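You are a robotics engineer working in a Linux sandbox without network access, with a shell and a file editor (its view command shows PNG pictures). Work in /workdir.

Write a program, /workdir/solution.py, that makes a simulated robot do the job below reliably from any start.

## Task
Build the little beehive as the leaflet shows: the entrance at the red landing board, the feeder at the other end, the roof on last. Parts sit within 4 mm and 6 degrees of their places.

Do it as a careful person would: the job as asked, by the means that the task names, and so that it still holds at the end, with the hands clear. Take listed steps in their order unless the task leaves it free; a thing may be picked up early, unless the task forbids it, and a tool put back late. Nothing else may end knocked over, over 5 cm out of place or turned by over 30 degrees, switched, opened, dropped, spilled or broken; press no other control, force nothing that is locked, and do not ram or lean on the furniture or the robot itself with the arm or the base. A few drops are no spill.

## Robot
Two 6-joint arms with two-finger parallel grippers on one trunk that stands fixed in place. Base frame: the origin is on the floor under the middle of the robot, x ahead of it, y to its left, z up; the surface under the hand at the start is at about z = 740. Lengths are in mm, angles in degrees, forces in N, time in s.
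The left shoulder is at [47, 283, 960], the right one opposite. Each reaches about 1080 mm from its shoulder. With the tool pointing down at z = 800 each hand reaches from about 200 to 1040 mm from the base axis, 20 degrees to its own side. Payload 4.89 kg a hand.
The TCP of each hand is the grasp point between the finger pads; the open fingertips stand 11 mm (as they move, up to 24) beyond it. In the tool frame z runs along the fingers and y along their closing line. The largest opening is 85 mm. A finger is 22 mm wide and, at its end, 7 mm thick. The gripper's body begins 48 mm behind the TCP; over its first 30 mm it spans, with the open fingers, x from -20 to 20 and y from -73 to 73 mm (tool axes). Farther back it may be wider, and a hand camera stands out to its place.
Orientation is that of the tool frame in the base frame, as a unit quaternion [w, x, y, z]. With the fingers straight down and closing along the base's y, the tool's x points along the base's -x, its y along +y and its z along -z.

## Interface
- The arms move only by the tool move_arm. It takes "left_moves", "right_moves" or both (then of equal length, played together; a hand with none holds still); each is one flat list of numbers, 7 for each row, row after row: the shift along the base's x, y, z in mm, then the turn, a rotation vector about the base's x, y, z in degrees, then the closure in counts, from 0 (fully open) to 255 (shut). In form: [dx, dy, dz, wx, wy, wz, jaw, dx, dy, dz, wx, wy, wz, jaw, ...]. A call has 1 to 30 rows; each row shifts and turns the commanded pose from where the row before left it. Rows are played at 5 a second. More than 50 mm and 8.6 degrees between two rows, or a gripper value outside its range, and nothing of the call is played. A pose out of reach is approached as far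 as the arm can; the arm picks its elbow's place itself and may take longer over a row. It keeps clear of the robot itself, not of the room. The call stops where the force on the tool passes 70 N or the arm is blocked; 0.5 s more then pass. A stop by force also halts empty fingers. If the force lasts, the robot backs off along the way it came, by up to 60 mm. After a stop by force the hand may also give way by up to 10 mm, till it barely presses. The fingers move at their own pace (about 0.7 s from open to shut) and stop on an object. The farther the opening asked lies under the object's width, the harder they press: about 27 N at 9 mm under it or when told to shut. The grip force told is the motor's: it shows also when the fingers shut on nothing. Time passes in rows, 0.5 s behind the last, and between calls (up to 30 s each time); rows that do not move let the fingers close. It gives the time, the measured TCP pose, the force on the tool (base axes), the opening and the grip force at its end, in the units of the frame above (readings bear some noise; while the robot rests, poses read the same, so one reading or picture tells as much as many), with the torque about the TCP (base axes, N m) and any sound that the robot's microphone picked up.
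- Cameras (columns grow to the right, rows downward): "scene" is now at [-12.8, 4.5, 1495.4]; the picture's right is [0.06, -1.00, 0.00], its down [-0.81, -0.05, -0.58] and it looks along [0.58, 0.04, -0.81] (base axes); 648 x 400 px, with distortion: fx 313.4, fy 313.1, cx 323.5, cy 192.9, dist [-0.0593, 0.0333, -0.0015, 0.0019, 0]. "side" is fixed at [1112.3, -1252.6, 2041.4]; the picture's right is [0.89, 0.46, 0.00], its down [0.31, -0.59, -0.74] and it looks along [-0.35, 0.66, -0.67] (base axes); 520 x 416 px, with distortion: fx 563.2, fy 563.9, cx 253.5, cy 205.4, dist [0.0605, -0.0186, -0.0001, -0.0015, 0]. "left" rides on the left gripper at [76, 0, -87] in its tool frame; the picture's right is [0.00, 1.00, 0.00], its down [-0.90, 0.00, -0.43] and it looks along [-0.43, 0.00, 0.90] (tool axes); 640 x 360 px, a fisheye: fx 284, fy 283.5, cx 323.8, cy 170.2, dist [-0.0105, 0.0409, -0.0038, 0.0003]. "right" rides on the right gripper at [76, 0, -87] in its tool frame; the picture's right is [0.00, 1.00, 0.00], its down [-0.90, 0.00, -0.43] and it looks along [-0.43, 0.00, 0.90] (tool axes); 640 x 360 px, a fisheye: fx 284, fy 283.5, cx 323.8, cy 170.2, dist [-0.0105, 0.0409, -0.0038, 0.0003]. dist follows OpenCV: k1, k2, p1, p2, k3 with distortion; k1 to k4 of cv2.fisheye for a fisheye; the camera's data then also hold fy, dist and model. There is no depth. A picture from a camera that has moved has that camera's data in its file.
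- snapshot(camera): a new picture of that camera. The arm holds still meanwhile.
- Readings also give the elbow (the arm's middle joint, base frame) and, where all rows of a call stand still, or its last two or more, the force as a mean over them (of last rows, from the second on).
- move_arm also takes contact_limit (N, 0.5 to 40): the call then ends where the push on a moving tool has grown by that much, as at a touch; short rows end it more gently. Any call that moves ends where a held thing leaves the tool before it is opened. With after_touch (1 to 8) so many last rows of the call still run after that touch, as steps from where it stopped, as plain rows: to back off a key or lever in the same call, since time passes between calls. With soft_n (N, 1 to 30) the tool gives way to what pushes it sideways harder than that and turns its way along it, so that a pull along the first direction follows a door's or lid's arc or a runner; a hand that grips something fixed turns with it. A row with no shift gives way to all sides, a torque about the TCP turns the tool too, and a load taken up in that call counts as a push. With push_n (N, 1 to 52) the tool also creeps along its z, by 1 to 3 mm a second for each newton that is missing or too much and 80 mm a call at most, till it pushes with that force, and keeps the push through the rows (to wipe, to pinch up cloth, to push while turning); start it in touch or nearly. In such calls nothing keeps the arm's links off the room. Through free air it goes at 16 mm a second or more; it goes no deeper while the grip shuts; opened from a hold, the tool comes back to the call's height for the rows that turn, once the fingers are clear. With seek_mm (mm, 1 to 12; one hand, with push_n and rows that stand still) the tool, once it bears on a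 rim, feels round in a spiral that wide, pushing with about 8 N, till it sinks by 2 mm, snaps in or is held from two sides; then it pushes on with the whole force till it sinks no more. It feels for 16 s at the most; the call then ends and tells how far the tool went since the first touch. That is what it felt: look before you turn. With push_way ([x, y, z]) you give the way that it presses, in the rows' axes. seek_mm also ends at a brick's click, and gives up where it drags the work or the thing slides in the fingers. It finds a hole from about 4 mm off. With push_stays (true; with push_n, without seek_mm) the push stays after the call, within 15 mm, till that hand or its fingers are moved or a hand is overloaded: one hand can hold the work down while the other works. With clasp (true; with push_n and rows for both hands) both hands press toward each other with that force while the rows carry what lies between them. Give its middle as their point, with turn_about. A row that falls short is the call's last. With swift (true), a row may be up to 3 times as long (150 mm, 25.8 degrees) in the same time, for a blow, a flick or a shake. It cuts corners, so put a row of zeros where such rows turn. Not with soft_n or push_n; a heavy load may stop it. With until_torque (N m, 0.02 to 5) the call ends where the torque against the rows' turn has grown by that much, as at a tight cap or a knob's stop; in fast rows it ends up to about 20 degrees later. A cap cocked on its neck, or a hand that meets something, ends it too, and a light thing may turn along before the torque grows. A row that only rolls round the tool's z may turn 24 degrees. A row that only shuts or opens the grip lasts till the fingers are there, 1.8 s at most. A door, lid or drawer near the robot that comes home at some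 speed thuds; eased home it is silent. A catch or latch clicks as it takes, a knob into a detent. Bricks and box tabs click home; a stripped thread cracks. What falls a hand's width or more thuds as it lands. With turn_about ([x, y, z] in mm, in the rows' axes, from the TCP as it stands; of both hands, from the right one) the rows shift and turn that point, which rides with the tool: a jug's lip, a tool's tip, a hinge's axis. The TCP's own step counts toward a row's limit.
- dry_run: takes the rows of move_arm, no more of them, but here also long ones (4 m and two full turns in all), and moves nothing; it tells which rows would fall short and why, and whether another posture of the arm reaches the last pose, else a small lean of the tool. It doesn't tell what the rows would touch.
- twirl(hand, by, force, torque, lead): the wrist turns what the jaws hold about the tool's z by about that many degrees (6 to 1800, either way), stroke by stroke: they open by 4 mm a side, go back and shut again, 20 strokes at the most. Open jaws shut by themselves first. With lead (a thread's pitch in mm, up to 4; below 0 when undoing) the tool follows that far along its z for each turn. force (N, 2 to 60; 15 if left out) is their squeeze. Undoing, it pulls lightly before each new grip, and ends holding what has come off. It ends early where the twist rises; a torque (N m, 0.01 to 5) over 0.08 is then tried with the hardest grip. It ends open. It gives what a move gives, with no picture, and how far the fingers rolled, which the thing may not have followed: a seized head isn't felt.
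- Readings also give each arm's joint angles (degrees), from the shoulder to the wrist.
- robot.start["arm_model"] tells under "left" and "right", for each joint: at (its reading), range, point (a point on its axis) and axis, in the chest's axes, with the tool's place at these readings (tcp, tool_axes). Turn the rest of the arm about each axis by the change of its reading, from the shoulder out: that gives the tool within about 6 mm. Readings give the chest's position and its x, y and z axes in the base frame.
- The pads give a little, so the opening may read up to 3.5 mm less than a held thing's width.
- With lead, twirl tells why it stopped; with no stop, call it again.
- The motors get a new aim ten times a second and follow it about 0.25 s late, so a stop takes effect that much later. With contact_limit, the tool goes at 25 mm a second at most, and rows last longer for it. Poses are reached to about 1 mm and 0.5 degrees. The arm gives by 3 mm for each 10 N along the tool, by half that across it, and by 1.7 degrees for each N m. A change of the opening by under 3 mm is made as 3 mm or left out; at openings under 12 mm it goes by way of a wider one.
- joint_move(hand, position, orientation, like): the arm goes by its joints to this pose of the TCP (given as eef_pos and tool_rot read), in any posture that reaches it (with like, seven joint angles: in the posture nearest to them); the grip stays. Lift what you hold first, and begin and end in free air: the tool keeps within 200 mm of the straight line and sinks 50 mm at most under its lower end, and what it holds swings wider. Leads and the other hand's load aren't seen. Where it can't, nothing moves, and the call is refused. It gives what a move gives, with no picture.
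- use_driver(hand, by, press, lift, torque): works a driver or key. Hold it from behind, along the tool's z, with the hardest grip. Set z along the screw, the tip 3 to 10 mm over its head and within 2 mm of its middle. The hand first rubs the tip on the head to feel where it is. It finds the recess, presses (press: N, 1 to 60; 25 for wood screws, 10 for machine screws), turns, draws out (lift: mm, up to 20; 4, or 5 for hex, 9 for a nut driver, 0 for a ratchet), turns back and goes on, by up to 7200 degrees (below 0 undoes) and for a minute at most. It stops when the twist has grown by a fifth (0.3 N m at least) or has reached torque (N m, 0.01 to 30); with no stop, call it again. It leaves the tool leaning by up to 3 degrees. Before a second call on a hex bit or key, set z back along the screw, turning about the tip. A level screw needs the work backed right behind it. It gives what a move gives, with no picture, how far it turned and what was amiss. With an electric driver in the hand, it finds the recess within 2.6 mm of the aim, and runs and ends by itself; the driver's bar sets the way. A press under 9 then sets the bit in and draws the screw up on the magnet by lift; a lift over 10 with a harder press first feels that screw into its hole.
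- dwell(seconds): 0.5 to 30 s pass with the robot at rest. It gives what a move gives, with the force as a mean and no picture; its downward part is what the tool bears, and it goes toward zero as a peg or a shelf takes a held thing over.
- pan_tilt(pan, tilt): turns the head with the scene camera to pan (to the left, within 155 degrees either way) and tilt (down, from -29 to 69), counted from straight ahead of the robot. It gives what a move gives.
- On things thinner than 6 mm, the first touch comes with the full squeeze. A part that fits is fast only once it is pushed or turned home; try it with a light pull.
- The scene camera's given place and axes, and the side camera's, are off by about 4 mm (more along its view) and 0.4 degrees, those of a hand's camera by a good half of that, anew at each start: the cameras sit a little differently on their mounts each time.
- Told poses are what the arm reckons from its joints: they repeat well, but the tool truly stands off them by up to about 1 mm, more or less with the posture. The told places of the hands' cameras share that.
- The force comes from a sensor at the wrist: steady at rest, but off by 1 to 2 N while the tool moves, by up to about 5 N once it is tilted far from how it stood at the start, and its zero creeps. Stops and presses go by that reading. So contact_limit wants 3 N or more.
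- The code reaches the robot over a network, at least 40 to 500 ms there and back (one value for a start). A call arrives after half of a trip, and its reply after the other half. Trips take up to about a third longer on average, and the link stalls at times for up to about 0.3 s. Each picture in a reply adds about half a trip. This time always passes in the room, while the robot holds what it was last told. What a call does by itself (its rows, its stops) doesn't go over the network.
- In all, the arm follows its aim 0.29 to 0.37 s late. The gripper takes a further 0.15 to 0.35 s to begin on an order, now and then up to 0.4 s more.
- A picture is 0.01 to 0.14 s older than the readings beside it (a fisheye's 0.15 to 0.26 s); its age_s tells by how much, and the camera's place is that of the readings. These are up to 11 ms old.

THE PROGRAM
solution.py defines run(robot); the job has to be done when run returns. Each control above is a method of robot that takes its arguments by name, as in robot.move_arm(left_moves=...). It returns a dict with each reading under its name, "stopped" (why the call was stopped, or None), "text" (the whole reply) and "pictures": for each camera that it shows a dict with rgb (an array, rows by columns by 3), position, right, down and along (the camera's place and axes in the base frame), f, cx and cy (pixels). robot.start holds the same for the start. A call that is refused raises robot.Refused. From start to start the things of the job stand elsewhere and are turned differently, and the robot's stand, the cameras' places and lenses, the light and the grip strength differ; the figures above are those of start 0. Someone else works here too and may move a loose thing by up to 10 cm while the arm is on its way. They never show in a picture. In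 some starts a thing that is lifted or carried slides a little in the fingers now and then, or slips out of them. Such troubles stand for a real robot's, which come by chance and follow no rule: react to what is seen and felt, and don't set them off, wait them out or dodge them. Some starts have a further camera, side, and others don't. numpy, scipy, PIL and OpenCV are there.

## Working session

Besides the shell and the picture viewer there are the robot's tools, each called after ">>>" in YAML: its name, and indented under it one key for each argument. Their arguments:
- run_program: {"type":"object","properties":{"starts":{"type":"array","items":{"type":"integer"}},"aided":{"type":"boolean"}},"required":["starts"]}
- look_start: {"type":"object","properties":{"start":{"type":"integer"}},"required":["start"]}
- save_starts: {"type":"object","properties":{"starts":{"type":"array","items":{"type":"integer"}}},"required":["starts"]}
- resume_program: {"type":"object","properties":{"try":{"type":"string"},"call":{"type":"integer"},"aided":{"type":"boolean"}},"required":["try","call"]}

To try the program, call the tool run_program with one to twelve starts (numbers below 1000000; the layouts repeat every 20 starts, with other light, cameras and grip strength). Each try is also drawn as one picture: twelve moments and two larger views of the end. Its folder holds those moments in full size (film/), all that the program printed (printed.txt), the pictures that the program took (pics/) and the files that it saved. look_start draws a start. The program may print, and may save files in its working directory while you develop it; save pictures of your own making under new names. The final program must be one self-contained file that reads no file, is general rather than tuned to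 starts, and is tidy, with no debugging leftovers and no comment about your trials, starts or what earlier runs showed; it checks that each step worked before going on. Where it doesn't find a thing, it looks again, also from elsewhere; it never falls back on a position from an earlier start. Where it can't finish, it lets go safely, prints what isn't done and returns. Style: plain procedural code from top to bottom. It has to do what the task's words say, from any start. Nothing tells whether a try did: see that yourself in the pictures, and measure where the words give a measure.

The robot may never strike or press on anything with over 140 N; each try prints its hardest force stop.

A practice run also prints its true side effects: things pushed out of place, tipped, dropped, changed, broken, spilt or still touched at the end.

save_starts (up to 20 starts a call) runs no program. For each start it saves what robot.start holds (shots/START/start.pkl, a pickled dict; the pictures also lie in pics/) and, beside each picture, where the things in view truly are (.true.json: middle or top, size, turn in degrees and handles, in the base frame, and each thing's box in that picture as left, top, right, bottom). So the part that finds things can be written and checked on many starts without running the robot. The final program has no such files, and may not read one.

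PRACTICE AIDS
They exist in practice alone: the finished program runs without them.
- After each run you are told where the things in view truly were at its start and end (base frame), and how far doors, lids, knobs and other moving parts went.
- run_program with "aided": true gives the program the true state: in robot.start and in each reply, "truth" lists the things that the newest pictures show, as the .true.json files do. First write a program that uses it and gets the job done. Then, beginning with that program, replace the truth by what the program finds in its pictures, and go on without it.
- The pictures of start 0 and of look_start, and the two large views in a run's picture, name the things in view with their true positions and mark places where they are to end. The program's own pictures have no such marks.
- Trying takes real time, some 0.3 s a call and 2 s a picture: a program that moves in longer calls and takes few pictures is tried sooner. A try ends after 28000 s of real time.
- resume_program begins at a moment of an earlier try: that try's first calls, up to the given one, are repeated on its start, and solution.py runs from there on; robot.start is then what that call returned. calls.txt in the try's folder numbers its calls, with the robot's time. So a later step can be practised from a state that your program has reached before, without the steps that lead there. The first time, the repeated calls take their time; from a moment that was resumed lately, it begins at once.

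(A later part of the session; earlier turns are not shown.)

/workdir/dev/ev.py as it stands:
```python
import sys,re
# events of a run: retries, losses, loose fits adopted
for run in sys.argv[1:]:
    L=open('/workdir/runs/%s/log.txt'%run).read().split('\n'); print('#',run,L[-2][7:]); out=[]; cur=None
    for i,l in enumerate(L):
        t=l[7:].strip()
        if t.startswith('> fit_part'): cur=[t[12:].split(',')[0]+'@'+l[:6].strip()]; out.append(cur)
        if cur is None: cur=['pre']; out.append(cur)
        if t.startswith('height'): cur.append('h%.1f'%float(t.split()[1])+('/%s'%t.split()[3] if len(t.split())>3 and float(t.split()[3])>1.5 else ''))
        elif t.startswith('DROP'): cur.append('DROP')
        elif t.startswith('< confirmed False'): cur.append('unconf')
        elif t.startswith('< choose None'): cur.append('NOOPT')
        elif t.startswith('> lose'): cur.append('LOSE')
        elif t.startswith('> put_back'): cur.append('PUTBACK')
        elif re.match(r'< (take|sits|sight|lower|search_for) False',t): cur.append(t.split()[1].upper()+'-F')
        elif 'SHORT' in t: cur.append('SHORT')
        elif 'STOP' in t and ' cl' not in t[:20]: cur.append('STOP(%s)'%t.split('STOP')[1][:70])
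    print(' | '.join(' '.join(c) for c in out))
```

>>> run_program:
  starts: [63,64,71,79,100,101,102,105,108,112,114,117]
  aided: true

```text
start 63: the program ran to its end; ended at 783 s after 288 calls; force stops 0; side effects: none; picture: runs/022_start63/film.png
truly, at the start (base frame, mm): grooved post middle [270.0, 130.0, 810.0], turned -90.0 degrees; grooved post middle [270.0, 72.0, 810.0], turned -90.0 degrees; grooved post middle [270.0, 14.0, 810.0], turned -90.0 degrees; grooved post middle [270.0, -44.0, 810.0], turned -90.0 degrees; notched side wall middle [552.0, 318.0, 803.0], turned -90.0 degrees; notched side wall middle [510.0, 318.0, 803.0], turned -90.0 degrees; plain end wall middle [468.0, 388.0, 803.0], turned -90.0 degrees; entrance wall middle [463.0, 248.0, 803.0], turned -90.0 degrees; entrance slide middle [270.0, -86.0, 781.0], turned 0.0 degrees; syrup feeder middle [502.0, -225.0, 799.0], turned -90.0 degrees; comb frame middle [502.0, -261.0, 800.0], turned -90.0 degrees; comb frame middle [502.0, -297.0, 800.0], turned -90.0 degrees; comb frame middle [502.0, -333.0, 800.0], turned -90.0 degrees; comb frame middle [502.0, -369.0, 800.0], turned -90.0 degrees; comb frame middle [502.0, -405.0, 800.0], turned -90.0 degrees; crown board middle [295.0, -348.0, 752.0], turned -93.0 degrees
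truly, at the end (base frame, mm): grooved post middle [502.0, -108.0, 816.0], turned -93.0 degrees; grooved post middle [368.0, 128.0, 815.0], turned 91.0 degrees; grooved post middle [503.0, 128.0, 815.0], turned 0.0 degrees; grooved post middle [368.0, -108.0, 816.0], turned 179.0 degrees; notched side wall middle [369.0, 11.0, 819.0], turned -90.0 degrees; notched side wall middle [503.0, 10.0, 819.0], turned -90.0 degrees; plain end wall middle [535.0, 368.0, 768.0], turned -80.0 degrees; entrance wall middle [463.0, 243.0, 803.0], turned -91.0 degrees; entrance slide middle [270.0, -86.0, 781.0], turned 0.0 degrees; syrup feeder middle [502.0, -225.0, 799.0], turned -90.0 degrees; comb frame middle [502.0, -261.0, 800.0], turned -90.0 degrees; comb frame middle [502.0, -297.0, 800.0], turned -90.0 degrees; comb frame middle [502.0, -333.0, 800.0], turned -90.0 degrees; comb frame middle [502.0, -369.0, 800.0], turned -90.0 degrees; comb frame middle [502.0, -405.0, 800.0], turned -90.0 degrees; crown board middle [295.0, -348.0, 752.0], turned -93.0 degrees
Not fitted: plain wall, entrance wall, slide, feeder, frame, frame, frame, frame, frame, crown board, cork, roof

start 64: the program ran to its end; ended at 998 s after 433 calls; force stops 0; side effects: none; picture: runs/022_start64/film.png
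truly, at the start (base frame, mm): grooved post middle [470.0, 130.0, 810.0], turned -90.0 degrees; grooved post middle [470.0, 72.0, 810.0], turned -90.0 degrees; grooved post middle [470.0, 14.0, 810.0], turned -90.0 degrees; grooved post middle [470.0, -44.0, 810.0], turned -90.0 degrees; notched side wall middle [752.0, 318.0, 803.0], turned -90.0 degrees; notched side wall middle [710.0, 318.0, 803.0], turned -90.0 degrees; plain end wall middle [668.0, 388.0, 803.0], turned -90.0 degrees; entrance wall middle [663.0, 248.0, 803.0], turned -90.0 degrees; entrance slide middle [470.0, -86.0, 781.0], turned 0.0 degrees; syrup feeder middle [702.0, -225.0, 799.0], turned -90.0 degrees; comb frame middle [702.0, -261.0, 800.0], turned -90.0 degrees; comb frame middle [702.0, -297.0, 800.0], turned -90.0 degrees; comb frame middle [702.0, -333.0, 800.0], turned -90.0 degrees; comb frame middle [702.0, -369.0, 800.0], turned -90.0 degrees; comb frame middle [702.0, -405.0, 800.0], turned -90.0 degrees; crown board middle [507.0, -315.0, 752.0], turned -95.0 degrees
truly, at the end (base frame, mm): grooved post middle [702.0, -108.0, 815.0], turned -90.0 degrees; grooved post middle [702.0, 128.0, 815.0], turned 2.0 degrees; grooved post middle [569.0, 128.0, 815.0], turned 90.0 degrees; grooved post middle [568.0, -108.0, 815.0], turned 179.0 degrees; notched side wall middle [568.0, 10.0, 819.0], turned 90.0 degrees; notched side wall middle [702.0, 10.0, 819.0], turned 90.0 degrees; plain end wall middle [635.0, 128.0, 819.0], turned 0.0 degrees; entrance wall middle [635.0, -113.0, 819.0], turned 0.0 degrees; entrance slide middle [634.0, -125.0, 787.0], turned 0.0 degrees; syrup feeder middle [636.0, 100.0, 827.0], turned 90.0 degrees; comb frame middle [635.0,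 -80.0, 828.0], turned -90.0 degrees; comb frame middle [635.0, -44.0, 828.0], turned -90.0 degrees; comb frame middle [635.0, -8.0, 828.0], turned -90.0 degrees; comb frame middle [636.0, 28.0, 828.0], turned -90.0 degrees; comb frame middle [635.0, 64.0, 828.0], turned -90.0 degrees; crown board middle [635.0, 10.0, 886.0], turned -90.0 degrees
The hive is built.

start 71: the program ran to its end; ended at 1087 s after 462 calls; force stops 0; side effects: none; picture: runs/022_start71/film.png
truly, at the start (base frame, mm): grooved post middle [270.0, 230.0, 810.0], turned -90.0 degrees; grooved post middle [270.0, 172.0, 810.0], turned -90.0 degrees; grooved post middle [270.0, 114.0, 810.0], turned -90.0 degrees; grooved post middle [270.0, 56.0, 810.0], turned -90.0 degrees; notched side wall middle [552.0, 418.0, 803.0], turned -90.0 degrees; notched side wall middle [510.0, 418.0, 803.0], turned -90.0 degrees; plain end wall middle [468.0, 488.0, 803.0], turned -90.0 degrees; entrance wall middle [463.0, 348.0, 803.0], turned -90.0 degrees; entrance slide middle [591.0, 128.0, 747.0], turned -178.0 degrees; syrup feeder middle [502.0, -125.0, 799.0], turned -90.0 degrees; comb frame middle [502.0, -161.0, 800.0], turned -90.0 degrees; comb frame middle [502.0, -197.0, 800.0], turned -90.0 degrees; comb frame middle [502.0, -233.0, 800.0], turned -90.0 degrees; comb frame middle [502.0, -269.0, 800.0], turned -90.0 degrees; comb frame middle [502.0, -305.0, 800.0], turned -90.0 degrees; crown board middle [300.0, -245.0, 752.0], turned -84.0 degrees
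truly, at the end (base frame, mm): grooved post middle [502.0, -8.0, 816.0], turned -90.0 degrees; grooved post middle [368.0, 228.0, 816.0], turned 90.0 degrees; grooved post middle [368.0, -8.0, 815.0], turned -179.0 degrees; grooved post middle [503.0, 228.0, 815.0], turned 0.0 degrees; notched side wall middle [368.0, 110.0, 819.0], turned -90.0 degrees; notched side wall middle [503.0, 110.0, 819.0], turned -90.0 degrees; plain end wall middle [435.0, 229.0, 819.0], turned 0.0 degrees; entrance wall middle [435.0, -12.0, 819.0], turned 0.0 degrees; entrance slide middle [435.0, -24.0, 787.0], turned 0.0 degrees; syrup feeder middle [436.0, 200.0, 827.0], turned 90.0 degrees; comb frame middle [435.0, 21.0, 828.0], turned -90.0 degrees; comb frame middle [436.0, 57.0, 828.0], turned -90.0 degrees; comb frame middle [436.0, 93.0, 828.0], turned -90.0 degrees; comb frame middle [436.0, 129.0, 828.0], turned -90.0 degrees; comb frame middle [436.0, 165.0, 828.0], turned -90.0 degrees; crown board middle [435.0, 111.0, 886.0], turned -90.0 degrees
The hive is built.

start 79: the program ran to its end; ended at 1097 s after 431 calls; force stops 0; side effects: none; picture: runs/022_start79/film.png
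truly, at the start (base frame, mm): grooved post middle [370.0, 130.0, 810.0], turned -90.0 degrees; grooved post middle [370.0, 72.0, 810.0], turned -90.0 degrees; grooved post middle [370.0, 14.0, 810.0], turned -90.0 degrees; grooved post middle [370.0, -44.0, 810.0], turned -90.0 degrees; notched side wall middle [652.0, 318.0, 803.0], turned -90.0 degrees; notched side wall middle [610.0, 318.0, 803.0], turned -90.0 degrees; plain end wall middle [568.0, 388.0, 803.0], turned -90.0 degrees; entrance wall middle [563.0, 248.0, 803.0], turned -90.0 degrees; entrance slide middle [370.0, -86.0, 781.0], turned 0.0 degrees; syrup feeder middle [706.0, -208.0, 787.0], turned 175.0 degrees; comb frame middle [602.0, -261.0, 800.0], turned -90.0 degrees; comb frame middle [602.0, -297.0, 800.0], turned -90.0 degrees; comb frame middle [602.0, -333.0, 800.0], turned -90.0 degrees; comb frame middle [602.0, -369.0, 800.0], turned -90.0 degrees; comb frame middle [602.0, -405.0, 800.0], turned -90.0 degrees; crown board middle [415.0, -355.0, 752.0], turned -91.0 degrees
truly, at the end (base frame, mm): grooved post middle [603.0, -108.0, 815.0], turned -90.0 degrees; grooved post middle [468.0, 128.0, 815.0], turned 92.0 degrees; grooved post middle [602.0, 128.0, 815.0], turned 1.0 degrees; grooved post middle [468.0, -108.0, 815.0], turned 179.0 degrees; notched side wall middle [468.0, 10.0, 819.0], turned -90.0 degrees; notched side wall middle [603.0, 10.0, 819.0], turned -90.0 degrees; plain end wall middle [535.0, 128.0, 819.0], turned 0.0 degrees; entrance wall middle [536.0, -113.0, 819.0], turned 0.0 degrees; entrance slide middle [536.0, -125.0, 787.0], turned 0.0 degrees; syrup feeder middle [535.0, 100.0, 827.0], turned 90.0 degrees; comb frame middle [536.0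, -80.0, 828.0], turned -90.0 degrees; comb frame middle [536.0, -44.0, 828.0], turned -90.0 degrees; comb frame middle [536.0, -8.0, 828.0], turned -90.0 degrees; comb frame middle [536.0, 28.0, 828.0], turned -90.0 degrees; comb frame middle [536.0, 64.0, 828.0], turned -90.0 degrees; crown board middle [536.0, 10.0, 886.0], turned -90.0 degrees
The hive is built.

start 100: the program ran to its end; ended at 1147 s after 451 calls; force stops 0; side effects: none; picture: runs/022_start100/film.png
truly, at the start (base frame, mm): grooved post middle [370.0, 130.0, 810.0], turned -90.0 degrees; grooved post middle [370.0, 72.0, 810.0], turned -90.0 degrees; grooved post middle [370.0, 14.0, 810.0], turned -90.0 degrees; grooved post middle [370.0, -44.0, 810.0], turned -90.0 degrees; notched side wall middle [652.0, 318.0, 803.0], turned -90.0 degrees; notched side wall middle [610.0, 318.0, 803.0], turned -90.0 degrees; plain end wall middle [568.0, 388.0, 803.0], turned -90.0 degrees; entrance wall middle [563.0, 248.0, 803.0], turned -90.0 degrees; entrance slide middle [662.0, 104.0, 747.0], turned -134.0 degrees; syrup feeder middle [602.0, -225.0, 799.0], turned -90.0 degrees; comb frame middle [602.0, -261.0, 800.0], turned -90.0 degrees; comb frame middle [602.0, -297.0, 800.0], turned -90.0 degrees; comb frame middle [602.0, -333.0, 800.0], turned -90.0 degrees; comb frame middle [602.0, -369.0, 800.0], turned -90.0 degrees; comb frame middle [602.0, -405.0, 800.0], turned -90.0 degrees; crown board middle [406.0, -357.0, 752.0], turned -89.0 degrees
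truly, at the end (base frame, mm): grooved post middle [602.0, -108.0, 815.0], turned -90.0 degrees; grooved post middle [468.0, 128.0, 815.0], turned 90.0 degrees; grooved post middle [602.0, 128.0, 815.0], turned 0.0 degrees; grooved post middle [468.0, -108.0, 815.0], turned -180.0 degrees; notched side wall middle [468.0, 10.0, 819.0], turned 90.0 degrees; notched side wall middle [602.0, 10.0, 819.0], turned -90.0 degrees; plain end wall middle [535.0, 128.0, 819.0], turned 0.0 degrees; entrance wall middle [534.0, -113.0, 819.0], turned 0.0 degrees; entrance slide middle [535.0, -124.0, 787.0], turned 0.0 degrees; syrup feeder middle [534.0, 100.0, 827.0], turned 90.0 degrees; comb frame middle [534.0, -80.0, 828.0], turned -90.0 degrees; comb frame middle [535.0, -44.0, 828.0], turned -90.0 degrees; comb frame middle [535.0, -8.0, 828.0], turned -90.0 degrees; comb frame middle [535.0, 28.0, 828.0], turned -90.0 degrees; comb frame middle [534.0, 64.0, 828.0], turned -90.0 degrees; crown board middle [535.0, 10.0, 886.0], turned -90.0 degrees
The hive is built.

start 101: the program ran to its end; ended at 1243 s after 524 calls; force stops 0; side effects: none; picture: runs/022_start101/film.png
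truly, at the start (base frame, mm): grooved post middle [370.0, 80.0, 810.0], turned -90.0 degrees; grooved post middle [370.0, 22.0, 810.0], turned -90.0 degrees; grooved post middle [370.0, -36.0, 810.0], turned -90.0 degrees; grooved post middle [369.0, -94.0, 810.0], turned -91.0 degrees; notched side wall middle [652.0, 268.0, 803.0], turned -90.0 degrees; notched side wall middle [610.0, 268.0, 803.0], turned -90.0 degrees; plain end wall middle [568.0, 338.0, 803.0], turned -90.0 degrees; entrance wall middle [563.0, 198.0, 803.0], turned -90.0 degrees; entrance slide middle [403.0, -99.0, 759.0], turned -89.0 degrees; syrup feeder middle [602.0, -275.0, 799.0], turned -90.0 degrees; comb frame middle [602.0, -311.0, 800.0], turned -90.0 degrees; comb frame middle [602.0, -347.0, 800.0], turned -90.0 degrees; comb frame middle [602.0, -383.0, 800.0], turned -90.0 degrees; comb frame middle [602.0, -419.0, 800.0], turned -90.0 degrees; comb frame middle [602.0, -455.0, 800.0], turned -90.0 degrees; crown board middle [394.0, -401.0, 752.0], turned -93.0 degrees
truly, at the end (base frame, mm): grooved post middle [602.0, -158.0, 815.0], turned -93.0 degrees; grooved post middle [603.0, 78.0, 815.0], turned 0.0 degrees; grooved post middle [468.0, 79.0, 815.0], turned 90.0 degrees; grooved post middle [468.0, -158.0, 815.0], turned -179.0 degrees; notched side wall middle [468.0, -39.0, 819.0], turned 90.0 degrees; notched side wall middle [603.0, -39.0, 819.0], turned -90.0 degrees; plain end wall middle [535.0, 78.0, 819.0], turned 0.0 degrees; entrance wall middle [535.0, -162.0, 819.0], turned 0.0 degrees; entrance slide middle [534.0, -174.0, 787.0], turned 0.0 degrees; syrup feeder middle [536.0, 51.0, 827.0], turned 90.0 degrees; comb frame middle [534.0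, -129.0, 828.0], turned -90.0 degrees; comb frame middle [535.0, -93.0, 828.0], turned -90.0 degrees; comb frame middle [536.0, -57.0, 828.0], turned -90.0 degrees; comb frame middle [535.0, -21.0, 828.0], turned -90.0 degrees; comb frame middle [537.0, 15.0, 828.0], turned -91.0 degrees; crown board middle [535.0, -39.0, 886.0], turned -90.0 degrees
The hive is built.

start 102: the program ran to its end; ended at 1138 s after 470 calls; force stops 0; side effects: none; picture: runs/022_start102/film.png
truly, at the start (base frame, mm): grooved post middle [320.0, 30.0, 810.0], turned -90.0 degrees; grooved post middle [320.0, -28.0, 810.0], turned -90.0 degrees; grooved post middle [320.0, -86.0, 810.0], turned -90.0 degrees; grooved post middle [320.0, -144.0, 810.0], turned -90.0 degrees; notched side wall middle [602.0, 218.0, 803.0], turned -90.0 degrees; notched side wall middle [560.0, 218.0, 803.0], turned -90.0 degrees; plain end wall middle [518.0, 288.0, 803.0], turned -90.0 degrees; entrance wall middle [513.0, 148.0, 803.0], turned -90.0 degrees; entrance slide middle [635.0, -254.0, 747.0], turned -11.0 degrees; syrup feeder middle [667.0, -406.0, 787.0], turned -167.0 degrees; comb frame middle [552.0, -361.0, 800.0], turned -90.0 degrees; comb frame middle [552.0, -397.0, 800.0], turned -90.0 degrees; comb frame middle [552.0, -433.0, 800.0], turned -90.0 degrees; comb frame middle [552.0, -469.0, 800.0], turned -90.0 degrees; comb frame middle [552.0, -505.0, 800.0], turned -90.0 degrees; crown board middle [348.0, -441.0, 752.0], turned -87.0 degrees
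truly, at the end (base frame, mm): grooved post middle [552.0, -207.0, 815.0], turned -93.0 degrees; grooved post middle [552.0, 29.0, 815.0], turned 0.0 degrees; grooved post middle [419.0, 29.0, 815.0], turned 90.0 degrees; grooved post middle [418.0, -207.0, 815.0], turned -177.0 degrees; notched side wall middle [418.0, -89.0, 819.0], turned -90.0 degrees; notched side wall middle [552.0, -88.0, 819.0], turned -90.0 degrees; plain end wall middle [485.0, 29.0, 819.0], turned 0.0 degrees; entrance wall middle [485.0, -211.0, 819.0], turned 0.0 degrees; entrance slide middle [486.0, -223.0, 787.0], turned 0.0 degrees; syrup feeder middle [485.0, 2.0, 827.0], turned 90.0 degrees; comb frame middle [484.0, -179.0, 828.0], turned -90.0 degrees; comb frame middle [485.0, -142.0, 828.0], turned -90.0 degrees; comb frame middle [485.0, -107.0, 828.0], turned -90.0 degrees; comb frame middle [486.0, -70.0, 828.0], turned -90.0 degrees; comb frame middle [486.0, -34.0, 828.0], turned -90.0 degrees; crown board middle [486.0, -89.0, 886.0], turned -90.0 degrees
The hive is built.

start 105: the program ran to its end; ended at 1000 s after 426 calls; force stops 0; side effects: none; picture: runs/022_start105/film.png
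truly, at the start (base frame, mm): grooved post middle [370.0, 130.0, 810.0], turned -90.0 degrees; grooved post middle [370.0, 72.0, 810.0], turned -90.0 degrees; grooved post middle [370.0, 14.0, 810.0], turned -90.0 degrees; grooved post middle [370.0, -44.0, 810.0], turned -90.0 degrees; notched side wall middle [652.0, 318.0, 803.0], turned -90.0 degrees; notched side wall middle [610.0, 318.0, 803.0], turned -90.0 degrees; plain end wall middle [568.0, 388.0, 803.0], turned -90.0 degrees; entrance wall middle [563.0, 248.0, 803.0], turned -90.0 degrees; entrance slide middle [370.0, -86.0, 781.0], turned 0.0 degrees; syrup feeder middle [602.0, -225.0, 799.0], turned -90.0 degrees; comb frame middle [602.0, -261.0, 800.0], turned -90.0 degrees; comb frame middle [602.0, -297.0, 800.0], turned -90.0 degrees; comb frame middle [602.0, -333.0, 800.0], turned -90.0 degrees; comb frame middle [602.0, -369.0, 800.0], turned -90.0 degrees; comb frame middle [602.0, -405.0, 800.0], turned -90.0 degrees; crown board middle [406.0, -321.0, 752.0], turned -95.0 degrees
truly, at the end (base frame, mm): grooved post middle [602.0, -108.0, 815.0], turned -90.0 degrees; grooved post middle [602.0, 128.0, 815.0], turned 2.0 degrees; grooved post middle [468.0, 128.0, 815.0], turned 90.0 degrees; grooved post middle [468.0, -108.0, 815.0], turned 179.0 degrees; notched side wall middle [469.0, 10.0, 819.0], turned 90.0 degrees; notched side wall middle [603.0, 10.0, 819.0], turned -90.0 degrees; plain end wall middle [535.0, 128.0, 819.0], turned 0.0 degrees; entrance wall middle [535.0, -113.0, 819.0], turned 0.0 degrees; entrance slide middle [535.0, -125.0, 787.0], turned 0.0 degrees; syrup feeder middle [536.0, 100.0, 827.0], turned 90.0 degrees; comb frame middle [535.0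, -80.0, 828.0], turned -90.0 degrees; comb frame middle [535.0, -44.0, 828.0], turned -90.0 degrees; comb frame middle [536.0, -8.0, 828.0], turned -90.0 degrees; comb frame middle [535.0, 28.0, 828.0], turned -90.0 degrees; comb frame middle [535.0, 64.0, 828.0], turned -90.0 degrees; crown board middle [535.0, 10.0, 886.0], turned -90.0 degrees
The hive is built.

start 108: the program ran to its end; ended at 999 s after 424 calls; force stops 0; side effects: none; picture: runs/022_start108/film.png
truly, at the start (base frame, mm): grooved post middle [270.0, 130.0, 810.0], turned -90.0 degrees; grooved post middle [270.0, 72.0, 810.0], turned -90.0 degrees; grooved post middle [270.0, 14.0, 810.0], turned -90.0 degrees; grooved post middle [270.0, -44.0, 810.0], turned -90.0 degrees; notched side wall middle [552.0, 318.0, 803.0], turned -90.0 degrees; notched side wall middle [510.0, 318.0, 803.0], turned -90.0 degrees; plain end wall middle [468.0, 388.0, 803.0], turned -90.0 degrees; entrance wall middle [463.0, 248.0, 803.0], turned -90.0 degrees; entrance slide middle [270.0, -86.0, 781.0], turned 0.0 degrees; syrup feeder middle [502.0, -225.0, 799.0], turned -90.0 degrees; comb frame middle [502.0, -261.0, 800.0], turned -90.0 degrees; comb frame middle [502.0, -297.0, 800.0], turned -90.0 degrees; comb frame middle [502.0, -333.0, 800.0], turned -90.0 degrees; comb frame middle [502.0, -369.0, 800.0], turned -90.0 degrees; comb frame middle [502.0, -405.0, 800.0], turned -90.0 degrees; crown board middle [310.0, -351.0, 752.0], turned -98.0 degrees
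truly, at the end (base frame, mm): grooved post middle [502.0, -108.0, 815.0], turned -89.0 degrees; grooved post middle [368.0, 128.0, 815.0], turned 90.0 degrees; grooved post middle [502.0, 128.0, 815.0], turned 0.0 degrees; grooved post middle [367.0, -109.0, 815.0], turned 180.0 degrees; notched side wall middle [367.0, 10.0, 819.0], turned 90.0 degrees; notched side wall middle [501.0, 11.0, 819.0], turned -90.0 degrees; plain end wall middle [434.0, 128.0, 819.0], turned 0.0 degrees; entrance wall middle [435.0, -113.0, 819.0], turned 0.0 degrees; entrance slide middle [435.0, -125.0, 787.0], turned 0.0 degrees; syrup feeder middle [434.0, 101.0, 827.0], turned 90.0 degrees; comb frame middle [434.0, 65.0, 828.0], turned -90.0 degrees; comb frame middle [434.0, 29.0, 828.0], turned -90.0 degrees; comb frame middle [435.0, -43.0, 828.0], turned -90.0 degrees; comb frame middle [434.0, -8.0, 828.0], turned -90.0 degrees; comb frame middle [434.0, -80.0, 828.0], turned -90.0 degrees; crown board middle [434.0, 10.0, 886.0], turned -90.0 degrees
The hive is built.

start 112: the program ran to its end; ended at 1195 s after 459 calls; force stops 0; side effects: none; picture: runs/022_start112/film.png
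truly, at the start (base frame, mm): grooved post middle [270.0, 130.0, 810.0], turned -90.0 degrees; grooved post middle [270.0, 72.0, 810.0], turned -90.0 degrees; grooved post middle [270.0, 14.0, 810.0], turned -90.0 degrees; grooved post middle [270.0, -44.0, 810.0], turned -90.0 degrees; notched side wall middle [552.0, 318.0, 803.0], turned -90.0 degrees; notched side wall middle [510.0, 318.0, 803.0], turned -90.0 degrees; plain end wall middle [468.0, 388.0, 803.0], turned -90.0 degrees; entrance wall middle [463.0, 248.0, 803.0], turned -90.0 degrees; entrance slide middle [566.0, -63.0, 747.0], turned -82.0 degrees; syrup feeder middle [502.0, -225.0, 799.0], turned -90.0 degrees; comb frame middle [502.0, -261.0, 800.0], turned -90.0 degrees; comb frame middle [502.0, -297.0, 800.0], turned -90.0 degrees; comb frame middle [502.0, -333.0, 800.0], turned -90.0 degrees; comb frame middle [502.0, -369.0, 800.0], turned -90.0 degrees; comb frame middle [502.0, -405.0, 800.0], turned -90.0 degrees; crown board middle [312.0, -391.0, 752.0], turned -97.0 degrees
truly, at the end (base frame, mm): grooved post middle [502.0, -108.0, 816.0], turned -90.0 degrees; grooved post middle [502.0, 128.0, 815.0], turned 0.0 degrees; grooved post middle [368.0, 128.0, 815.0], turned 91.0 degrees; grooved post middle [368.0, -108.0, 815.0], turned 179.0 degrees; notched side wall middle [502.0, 10.0, 819.0], turned -90.0 degrees; notched side wall middle [368.0, 10.0, 819.0], turned -90.0 degrees; plain end wall middle [434.0, 129.0, 819.0], turned 0.0 degrees; entrance wall middle [435.0, -113.0, 819.0], turned 0.0 degrees; entrance slide middle [435.0, -125.0, 787.0], turned 0.0 degrees; syrup feeder middle [436.0, 100.0, 827.0], turned 90.0 degrees; comb frame middle [436.0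, 28.0, 828.0], turned -90.0 degrees; comb frame middle [435.0, 64.0, 828.0], turned -90.0 degrees; comb frame middle [436.0, -44.0, 828.0], turned -90.0 degrees; comb frame middle [435.0, -7.0, 828.0], turned -90.0 degrees; comb frame middle [436.0, -80.0, 828.0], turned -90.0 degrees; crown board middle [436.0, 11.0, 886.0], turned -90.0 degrees
The hive is built.

start 114: the program ran to its end; ended at 1108 s after 472 calls; force stops 0; side effects: none; picture: runs/022_start114/film.png
truly, at the start (base frame, mm): grooved post middle [470.0, 130.0, 810.0], turned -90.0 degrees; grooved post middle [470.0, 72.0, 810.0], turned -90.0 degrees; grooved post middle [470.0, 14.0, 810.0], turned -90.0 degrees; grooved post middle [470.0, -44.0, 810.0], turned -90.0 degrees; notched side wall middle [752.0, 318.0, 803.0], turned -90.0 degrees; notched side wall middle [710.0, 318.0, 803.0], turned -90.0 degrees; plain end wall middle [668.0, 388.0, 803.0], turned -90.0 degrees; entrance wall middle [663.0, 248.0, 803.0], turned -90.0 degrees; entrance slide middle [519.0, -35.0, 747.0], turned 90.0 degrees; syrup feeder middle [702.0, -225.0, 799.0], turned -90.0 degrees; comb frame middle [702.0, -261.0, 800.0], turned -90.0 degrees; comb frame middle [702.0, -297.0, 800.0], turned -90.0 degrees; comb frame middle [702.0, -333.0, 800.0], turned -90.0 degrees; comb frame middle [702.0, -369.0, 800.0], turned -90.0 degrees; comb frame middle [702.0, -405.0, 800.0], turned -90.0 degrees; crown board middle [498.0, -343.0, 752.0], turned -93.0 degrees
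truly, at the end (base frame, mm): grooved post middle [702.0, -108.0, 815.0], turned -90.0 degrees; grooved post middle [702.0, 128.0, 815.0], turned 0.0 degrees; grooved post middle [568.0, 128.0, 815.0], turned 90.0 degrees; grooved post middle [568.0, -108.0, 815.0], turned -180.0 degrees; notched side wall middle [568.0, 11.0, 819.0], turned -90.0 degrees; notched side wall middle [701.0, 11.0, 819.0], turned 90.0 degrees; plain end wall middle [634.0, 128.0, 819.0], turned 0.0 degrees; entrance wall middle [635.0, -112.0, 819.0], turned 0.0 degrees; entrance slide middle [635.0, -124.0, 787.0], turned 0.0 degrees; syrup feeder middle [634.0, 101.0, 827.0], turned 90.0 degrees; comb frame middle [635.0, -79.0, 828.0], turned -90.0 degrees; comb frame middle [636.0, -42.0, 828.0], turned -90.0 degrees; comb frame middle [635.0, -7.0, 828.0], turned -90.0 degrees; comb frame middle [635.0, 29.0, 828.0], turned -90.0 degrees; comb frame middle [635.0, 65.0, 828.0], turned -90.0 degrees; crown board middle [634.0, 11.0, 886.0], turned -90.0 degrees
The hive is built.

start 117: the program ran to its end; ended at 1031 s after 437 calls; force stops 0; side effects: none; picture: runs/022_start117/film.png
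truly, at the start (base frame, mm): grooved post middle [320.0, 30.0, 810.0], turned -90.0 degrees; grooved post middle [320.0, -28.0, 810.0], turned -90.0 degrees; grooved post middle [320.0, -86.0, 810.0], turned -90.0 degrees; grooved post middle [320.0, -144.0, 810.0], turned -90.0 degrees; notched side wall middle [602.0, 218.0, 803.0], turned -90.0 degrees; notched side wall middle [560.0, 218.0, 803.0], turned -90.0 degrees; plain end wall middle [518.0, 288.0, 803.0], turned -90.0 degrees; entrance wall middle [513.0, 148.0, 803.0], turned -90.0 degrees; entrance slide middle [320.0, -186.0, 781.0], turned 0.0 degrees; syrup feeder middle [552.0, -325.0, 799.0], turned -90.0 degrees; comb frame middle [552.0, -361.0, 800.0], turned -90.0 degrees; comb frame middle [552.0, -397.0, 800.0], turned -90.0 degrees; comb frame middle [552.0, -433.0, 800.0], turned -90.0 degrees; comb frame middle [552.0, -469.0, 800.0], turned -90.0 degrees; comb frame middle [552.0, -505.0, 800.0], turned -90.0 degrees; crown board middle [356.0, -470.0, 752.0], turned -94.0 degrees
truly, at the end (base frame, mm): grooved post middle [418.0, -208.0, 815.0], turned 180.0 degrees; grooved post middle [418.0, 28.0, 815.0], turned 90.0 degrees; grooved post middle [552.0, 28.0, 815.0], turned 0.0 degrees; grooved post middle [552.0, -208.0, 815.0], turned -88.0 degrees; notched side wall middle [418.0, -89.0, 819.0], turned -90.0 degrees; notched side wall middle [552.0, -89.0, 819.0], turned 90.0 degrees; plain end wall middle [484.0, 28.0, 819.0], turned 0.0 degrees; entrance wall middle [484.0, -213.0, 819.0], turned 0.0 degrees; entrance slide middle [485.0, -224.0, 787.0], turned 0.0 degrees; syrup feeder middle [484.0, 1.0, 827.0], turned 90.0 degrees; comb frame middle [485.0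, -180.0, 828.0], turned -90.0 degrees; comb frame middle [486.0, -143.0, 828.0], turned -90.0 degrees; comb frame middle [485.0, -107.0, 828.0], turned -90.0 degrees; comb frame middle [485.0, -71.0, 828.0], turned -90.0 degrees; comb frame middle [484.0, -35.0, 828.0], turned -90.0 degrees; crown board middle [484.0, -90.0, 886.0], turned -90.0 degrees
The hive is built.
```

```bash
cd /workdir; python dev/ev.py 022_start63 022_start101 022_start112 022_start100 022_start79 022_start71| cut -c1-1500; grep -n -E "LOOK|> lose|confirmed|< choose|< find" runs/022_start63/log.txt | awk -F: '$1>600' | head -30 | cut -c1-200
```

```text
# 022_start63  END real 948 cpu 152
pre NOOPT NOOPT NOOPT | post@83.2 h7.0 h-0.2 | post@156.0 h5.7 h-0.2 | post@208.4 h5.3 h-0.4 | post@263.9 h5.6 h1.8 | side wall@310.2 h99.6 h-1.3 | side wall@360.0 h99.6 h-1.0 | plain wall@406.1 STOP( row 8 (left hand): the held thing left the tool; the commanded pose i) LOWER-F LOSE unconf unconf unconf unconf SEARCH_FOR-F SEARCH_FOR-F
# 022_start101  END real 1409 cpu 125
pre NOOPT NOOPT | post@131.2 h5.3 h-0.0 | post@181.6 h5.4 h-0.0 | post@232.4 h7.2 h-0.5 | post@283.0 h6.2 h-1.1 | side wall@328.1 h10.1 h8.6 LOWER-F PUTBACK h99.3 h1.9 | side wall@469.1 STOP( row 6 (left hand): the held thing left the tool; the commanded pose i) LOWER-F LOSE h99.5 h-0.5 | plain wall@645.7 h99.7 h-1.1 | entrance wall@697.7 h99.4 h-0.1 | slide@745.8 NOOPT NOOPT NOOPT h21.5 h0.9 | feeder@816.5 h0.2 h-0.0 | frame@865.8 h5.6 h5.6 | frame@910.3 h5.9 h4.6 | frame@951.8 h0.3 h0.2 | frame@995.2 h0.5 h0.3 | frame@1039.5 h1.0 h0.5 | crown board@1082.5 h0.2 h-0.3 | cork@1122.8 h2.2 h0.2 | roof@1170.8 h19.7 h-0.2
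# 022_start112  END real 1350 cpu 99
pre NOOPT NOOPT | post@145.9 h5.7 h-0.2 | post@201.5 h6.1 h-0.1 | post@259.0 h6.3 h-0.3 | post@315.8 h4.8 h-0.4 | side wall@367.6 h17.9 h10.0 h2.6 h99.5 h-0.8 | side wall@471.3 h100.2 h-0.7 | plain wall@524.6 h100.7 h-1.7 | entrance wall@584.0 h99.6 h0.2 | slide@638.6 NOOPT NOOPT NOOPT h21.8 h0.2 | feeder@717.5 h0.5 h0.6 | frame@773.7 h5.1 h5.4 | frame@821.3 h4.8 h5.6 | frame@868.4 h-0.1 h-0.2 | frame@917.4 h0.8 h-0.4 | frame@967.8 h0.0 h-0.1 | crown board@1017.4 h-0.5 h-0.7 | cork@1064.5 h2.3 h-0.2 | roof@1111.0 h20.8 h0.0
# 022_start100  END real 1308 cpu 99
pre NOOPT NOOPT | post@139.7 h6.0 h-0.3 | post@194.9 h5.5 h0.2 | post@250.1 h5.7 h-0.5 | post@309.1 h5.9 h-0.1 | side wall@360.5 h10.3 h9.1 h100.3 h-1.2 | side wall@457.6 h99.3 h-0.8 | plain wall@510.7 h99.9 h-1.5 | entrance wall@566.8 h100.2 h0.2 | slide@619.8 NOOPT NOOPT NOOPT h22.1 h0.6 | feeder@695.4 h0.2 h0.0 | frame@749.1 h5.6 h5.4 | frame@793.1 h6.0 h5.9 | frame@838.8 h0.4 h-0.3 | frame@886.8 h0.1 h-0.0 | frame@934.2 h0.8 h-0.0 | crown board@981.7 h-0.1 h-0.4 | cork@1025.8 h4.4 h0.8 | roof@1071.2 h18.9 h0.1
# 022_start79  END real 1244 cpu 98
pre NOOPT NOOPT NOOPT | post@92.0 h6.1 h-0.4 | post@167.9 h6.2 h-0.3 | post@224.2 h6.3 h-0.3 | post@279.8 h6.3 h-0.1 | side wall@332.9 h99.6 h-1.5 | side wall@389.4 h100.0 h-0.6 | plain wall@440.5 h100.1 h-1.3 | entrance wall@497.2 h100.0 h-0.1 | slide@551.2 NOOPT NOOPT NOOPT h31.9 h22.2 h0.2 | feeder@638.8 h0.0 h-0.1 | frame@689.3 h5.5 h5.5 | frame@734.7 h5.3 h5.3 | frame@781.2 h0.5 h0.1 | frame@830.3 h0.7 h-0.2 | frame@878.3 h0.1 h-0.0 | crown board@926.1 h0.5 h-0.6 | cork@971.7 h2.2 h-0.1 | roof@1017.3 h19.3 h0.2
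# 022_start71  END real 1306 cpu 99
pre NOOPT NOOPT | post@133.2 h5.8 h-0.1 | post@184.7 h6.0 h-0.5 | post@236.8 h6.0 h-0.2 | post@288.2 h6.1 h-0.3 | side wall@340.2 h9.2 h3.0 h100.4 h-0.5 | side wall@427.5 h100.2 h-0.4 | plain wall@474.8 h100.1 h-1.4 | entrance wall@526.8 h99.9 h0.1 | slide@576.5 NOOPT NOOPT NOOPT h31.8 h22.2 h0.9 | feeder@638.6 h0.6 h0.3 | frame@694.6 h5.2 h4.8 | frame@756.7 h6.4 h5.4 | frame@799.2 h1.2 h0.9 | frame@844.4 h1.0 h1.0 | frame@888.5 h0.8 h1.2 | crown board@931.4 h0.6 h-0.1 | cork@973.6 h2.3 h-0.1 | roof@1017.5 h19.9 h1.1
602: 678.0    LOOK 86 right 
604: 681.3    LOOK 87 right 
606: 684.7    LOOK 88 right 
608: 687.8    LOOK 89 right 
613: 695.3    LOOK 90 left 
615: 698.6    LOOK 91 left 
617: 702.0    LOOK 92 left 
619: 705.1    LOOK 93 left 
621: 705.1    < find ()
626: 729.4    LOOK 94 right 
628: 732.5    LOOK 95 right 
630: 736.0    LOOK 96 right 
632: 739.3    LOOK 97 right 
637: 747.2    LOOK 98 left 
639: 750.4    LOOK 99 left 
641: 753.9    LOOK 100 left 
643: 757.1    LOOK 101 left 
645: 757.1    < find ()
```

```bash
cd /workdir; awk '$1>=328 && $1<=432' runs/022_start101/log.txt | grep -v " fit " | cut -c1-210 | head -90
```

```text
 328.1     . 132 l 4  [469.6, -158.6, 913.5] err [0.0, -0.1, 0.0] [0.0, -0.0, 0.0] F [-0.5, -0.2, -0.3] [0.03, -0.06, -0.01] w 84.8 0.0 
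 328.1    < let_go None
 328.1    LOOK 39 left 
 328.1    > sits (post[468.0, -158.6, 762.6, 0.2, -0.3, 179.7]m0.53, floor[535.5, -40.5, 763.7, 0.0, -0.0, -90.1], [118.0, -67.0, 0.0, 0.0, 0.0, -90.0])
 328.1     best floor  1 d [-0.2, 0.2, -0.0, -0.0, 0.0, 0.0] sup 0.56
 328.1     best floor  1 d [-0.2, 0.3, -0.0, -0.0, 0.0, 0.0] sup 0.56
 328.1     best post  1 d [-0.2, -0.0, -0.5, 0.0, -0.0, 0.0] sup 0.60
 328.1     best post  9 d [0.5, -0.0, 1.1, 0.0, -0.2, 0.0] sup 0.57
 328.1    < sits True post[468.5, -158.4, 763.2, 0.0, -0.0, 179.9]m0.60
 328.1   < deliver True
 328.1  < fit_part True
 328.1  > fit_part (side wall, [0.0, -67.0, 0.0, 0.0, 0.0, 0.0])
 328.1   > deliver (slide[-19.7, -0.0, 27.5, -123.0, 0.0, -90.0]m0.57, post rack[370.1, -127.2, 757.4, 0.0, -0.0, -90.0]m0.50, [0.0, 0.0, 0.0, 0.0, 0.0, -90.0])
 328.1    > park (left)
 334.6     . 134 l 25  [429.5, 600.7, 1080.1] err [-0.5, 0.7, 0.4] [-0.2, 0.1, -0.0] F [-0.1, -0.5, 0.4] [0.06, -0.03, 0.0] w 84.8 0.0 
 334.6    < park True
 334.6    > lower (slide[-19.7, -0.0, 27.5, -123.0, 0.0, -90.0]m0.57, post rack[370.1, -127.2, 757.4, 0.0, -0.0, -90.0]m0.50, [0.0, 0.0, 0.0, 0.0, 0.0, -90.0])
 341.4     . 135 r 30  [370.5, -140.0, 838.1] err [0.4, -0.5, -0.8] [-0.1, 0.0, -0.1] F [1.1, -1.1, -1.0] [0.18, 0.09, 0.12] w 49.9 26.0 
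 341.4     > sight (slide[-19.7, -0.0, 27.5, -123.0, 0.0, -90.0]m0.57, post rack[370.1, -127.2, 757.4, 0.0, -0.0, -90.0]m0.50)
 341.4      LOOK 40 right TRUE entrance slide off [0.5, 0.0, -0.5] yaw 0.1 tilt 1
 341.4      best slide right 1 d [-0.4, 0.1, 0.0, 0.0, -0.2, 0.0] sup 0.58
 341.4      best slide right 3 d [-0.5, 0.1, -0.1, 0.0, -0.3, 0.0] sup 0.58
 341.4      best post rack  1 d [-0.1, -0.3, -0.0, -0.0, -0.0, 0.0] sup 0.51
 341.4      best post rack  1 d [-0.1, -0.3, -0.0, -0.0, -0.0, -0.0] sup 0.51
 341.4     < sight True
 344.1     . 137 r 7 cl8 [369.6, -139.8, 820.9] err [-0.1, 0.1, 0.1] [0.2, -0.0, -0.0] F [0.8, -0.9, -1.3] [0.19, 0.08, 0.08] w 49.9 26.0 
 344.1     > sight (slide[-19.5, 0.1, 27.8, -122.8, 0.0, -90.0]m0.57, post rack[369.8, -127.1, 757.4, 0.0, -0.0, -90.0]m0.50)
 344.1      LOOK 41 right TRUE entrance slide off [0.3, -0.7, -0.5] yaw -0.0 tilt 1
 344.1      best slide right 1 d [-0.1, 0.0, -0.1, 0.0, -0.1, 0.0] sup 0.58
 344.1      best slide right 3 d [-0.2, 0.0, -0.8, 0.0, -0.2, 0.0] sup 0.58
 344.1      best post rack  1 d [0.1, -0.1, -0.0, -0.0, -0.0, -0.0] sup 0.51
 344.1      best post rack  1 d [0.1, -0.1, -0.0, -0.0, -0.0, -0.0] sup 0.51
 344.1     < sight True
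 346.4     . 139 r 6 cl8 [369.5, -139.5, 813.5] err [-0.1, 0.7, 0.6] [0.1, -0.0, 0.0] F [1.0, -1.3, -1.4] [0.23, 0.09, 0.11] w 49.9 25.0 
 350.0     . 140 r 14 cl8 [369.4, -140.6, 799.1] err [-0.2, -0.4, 0.2] [0.4, -0.0, -0.2] F [1.3, 2.9, -0.4] [0.32, 0.13, 0.05] w 49.9 25.0 
 350.0     > sight (slide[-19.6, 0.1, 27.9, -122.6, 0.0, -90.0]m0.57, post rack[369.7, -127.2, 757.4, 0.0, -0.0, -90.0]m0.50)
 350.0      LOOK 42 right TRUE entrance slide off [0.4, -0.0, 0.3] yaw 0.1 tilt 0
 350.0      best slide right 1 d [-0.1, 0.0, -0.2, 0.0, -0.0, 0.0] sup 0.58
 350.0      best slide right 3 d [0.1, -0.0, 0.3, -0.0, 0.1, -0.0] sup 0.56
 350.0      best post rack  1 d [-0.0, -0.2, 0.0, -0.0, 0.0, -0.0] sup 0.51
 350.0      best post rack  1 d [-0.0, -0.2, 0.0, -0.0, 0.0, -0.0] sup 0.51
 350.0     < sight True
 350.0     height 10.10 lean 0.4
 351.3     . 142 r 1 cl10 [369.1, -140.0, 797.8] err [-0.3, 0.3, -0.3] [-0.4, 0.1, 0.2] F [0.8, 2.5, -0.3] [0.36, 0.1, -0.03] w 49.9 25.0 
 351.3     height 8.63 lean 0.4
 351.3    < lower True
 351.3    > let_go (slide[-19.7, 0.1, 28.1, -122.6, 0.0, -90.1]m0.57)
 353.7     . 143 r 4  [368.9, -139.9, 797.6] err [-0.2, 0.1, -0.2] [0.0, 0.0, 0.0] F [1.1, -1.1, -1.5] [0.26, 0.1, 0.12] w 54.9 0.0 
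 355.8     . 144 r 7  [370.4, -179.0, 822.5] err [1.1, -1.3, 0.2] [0.0, 0.0, 0.0] F [0.8, -0.8, -1.7] [0.25, 0.09, 0.06] w 54.9 0.0 
 357.9     . 145 r 4  [370.4, -178.9, 822.5] err [0.0, 0.1, 0.0] [0.0, 0.0, 0.0] F [1.0, -0.9, -1.5] [0.23, 0.1, 0.08] w 84.8 0.0 
 357.9    < let_go None
 357.9    LOOK 43 right 
 357.9    > sits (slide[369.1, -127.2, 766.0, 0.4, -0.1, -179.8]m0.57, post rack[369.5, -127.2, 757.4, 0.0, -0.0, -90.0]m0.50, [0.0, 0.0, 0.0, 0.0, 0.0, -90.0])
 357.9     best post rack  1 d [-0.1, 0.1, 0.0, -0.0, 0.0, -0.0] sup 0.57
 357.9     best post rack  1 d [-0.1, 0.1, 0.0, -0.0, 0.0, -0.0] sup 0.57
 357.9     best slide  1 d [-1.5, -1.5, 1.3, 0.0, 0.0, -0.0] sup 0.61
 357.9     best slide  12 d [0.1, 1.1, 1.9, -0.0, 0.1, -0.0] sup 0.54
 357.9    < sits True slide[371.0, -125.7, 758.7, 0.0, 0.0, 180.0]m0.61
 357.9   < deliver True
 357.9   > choose 
 357.9    > park (right)
 365.4     . 147 r 27  [429.4, -599.6, 1080.2] err [-0.6, 0.4, 0.5] [0.3, -0.1, 0.0] F [-0.2, 0.3, -0.2] [-0.04, -0.01, -0.01] w 84.8 0.0 
 365.4    < park True
 365.4   < choose (left, side wall[650.9, 267.3, 746.5, 0.7, 0.1, 89.9]m0.45, grip[-0.0, 0.0, 102.4, 180.0, 0.0, 180.0], [0.0, -67.0, 0.0, 0.0, 0.0, 180.0])
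 365.4   > take (left, side wall[650.9, 267.3, 746.5, 0.7, 0.1, 89.9]m0.45, grip[-0.0, 0.0, 102.4, 180.0, 0.0, 180.0])
 371.1    . 149 l 24  [652.7, 267.2, 897.7] err [-0.1, -0.4, -0.1] [0.2, -0.1, 0.2] F [-0.2, -0.9, 0.2] [0.12, -0.03, 0.03] w 84.8 0.0 
 371.1    LOOK 44 left 
 373.7    . 151 l 4  [652.7, 267.2, 897.8] err [0.0, 0.0, 0.1] [-0.0, 0.0, 0.0] F [-0.1, -0.8, 0.2] [0.09, -0.01, 0.02] w 22.4 0.0 
 375.3    . 152 l 4  [652.8, 268.4, 885.1] err [0.5, 0.9, 0.2] [-0.2, 0.3, -0.3] F [0.2, -0.7, 0.9] [0.1, 0.01, 0.0] w 22.4 0.0 
 378.8    . 153 l 14 cl6 [651.6, 267.4, 848.7] err [-0.3, -0.0, -0.3] [-0.2, -0.2, 0.2] F [-0.1, -0.8, 0.7] [0.1, -0.01, -0.01] w 22.4 0.0 
 380.7    . 154 l 4  [651.7, 267.3, 848.8] err [0.1, -0.1, 0.1] [0.6, -0.1, -0.1] F [0.4, -0.9, 0.8] [0.13, -0.03, -0.01] w 9.9 26.0 
 382.6    . 155 l 6  [651.7, 267.5, 874.0] err [0.0, 0.2, 0.2] [-0.1, 0.1, 0.0] F [0.3, -0.3, -1.2] [0.05, 0.02, -0.01] w 9.9 26.0 
 382.6   < take True side wall[-0.0, 0.0, 102.1, 180.0, 0.0, 180.0]m0.64
 382.6   > deliver (side wall[-0.0, 0.0, 102.1, 180.0, 0.0, 180.0]m0.64, floor[535.8, -40.2, 763.7, 0.0, -0.0, -90.1], [0.0, -67.0, 0.0, 0.0, 0.0, 180.0])
 382.6    > lower (side wall[-0.0, 0.0, 102.1, 180.0, 0.0, 180.0]m0.64, floor[535.8, -40.2, 763.7, 0.0, -0.0, -90.1], [0.0, -67.0, 0.0, 0.0, 0.0, 180.0])
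 387.2     . 156 l 19  [467.9, -40.7, 1014.6] err [-0.8, -0.5, -0.2] [-0.2, 0.5, 0.2] F [0.1, -0.4, -1.1] [0.05, 0.03, 0.0] w 9.9 25.0 
 387.2     > sight (side wall[-0.0, 0.0, 102.1, 180.0, 0.0, 180.0]m0.64, floor[535.8, -40.2, 763.7, 0.0, -0.0, -90.1])
 387.2      LOOK 45 left TRUE notched side wall off [0.5, -0.2, -18.5] yaw 179.8 tilt 0
 387.2      best side wall left 1 d [0.0, -0.5, 0.1, 0.0, -0.1, 0.1] sup 0.22
 387.2      best side wall left 8 d [0.1, 0.5, -19.7, -0.1, -0.0, 0.1] sup 0.56
 387.2      best side wall left 4 d [0.5, 0.5, -19.9, -0.1, 0.1, 0.1] sup 0.56
 387.2      best floor  1 d [0.3, -0.8, 0.0, 0.0, -0.0, -0.1] sup 0.50
 387.2      best floor  1 d [0.3, -0.8, 0.0, 0.0, -0.0, -0.1] sup 0.50
 387.2     < sight True
 387.2    < lower False
 387.2    > put_back (side wall[-0.2, 0.2, 121.8, 179.9, 0.0, 179.9]m0.64)
 392.3     . 158 l 18  [652.6, 266.8, 968.8] err [0.4, -0.2, 0.3] [-0.1, -0.3, -0.4] F [-0.1, -0.3, -0.8] [0.06, -0.03, 0.01] w 9.9 26.0 
 399.1     . 159 l 30 cl6 [653.0, 266.9, 885.7] err [0.7, -0.1, 1.0] [0.0, 0.2, 0.1] F [-0.2, -0.3, -1.1] [0.05, -0.04, 0.0] w 9.9 26.0 
 401.0     . 160 l 7 cl6 [652.0, 266.9, 872.8] err [-0.2, -0.1, 6.3] [-0.1, 0.0, 0.1] F [0.2, -0.2, 1.0] [0.11, -0.07, 0.02] w 9.9 26.0 STOP row 7 (left hand):  row's line
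 401.0     > let_go (side wall[-0.2, 0.2, 121.8, 179.9, 0.0, 179.9]m0.64)
```

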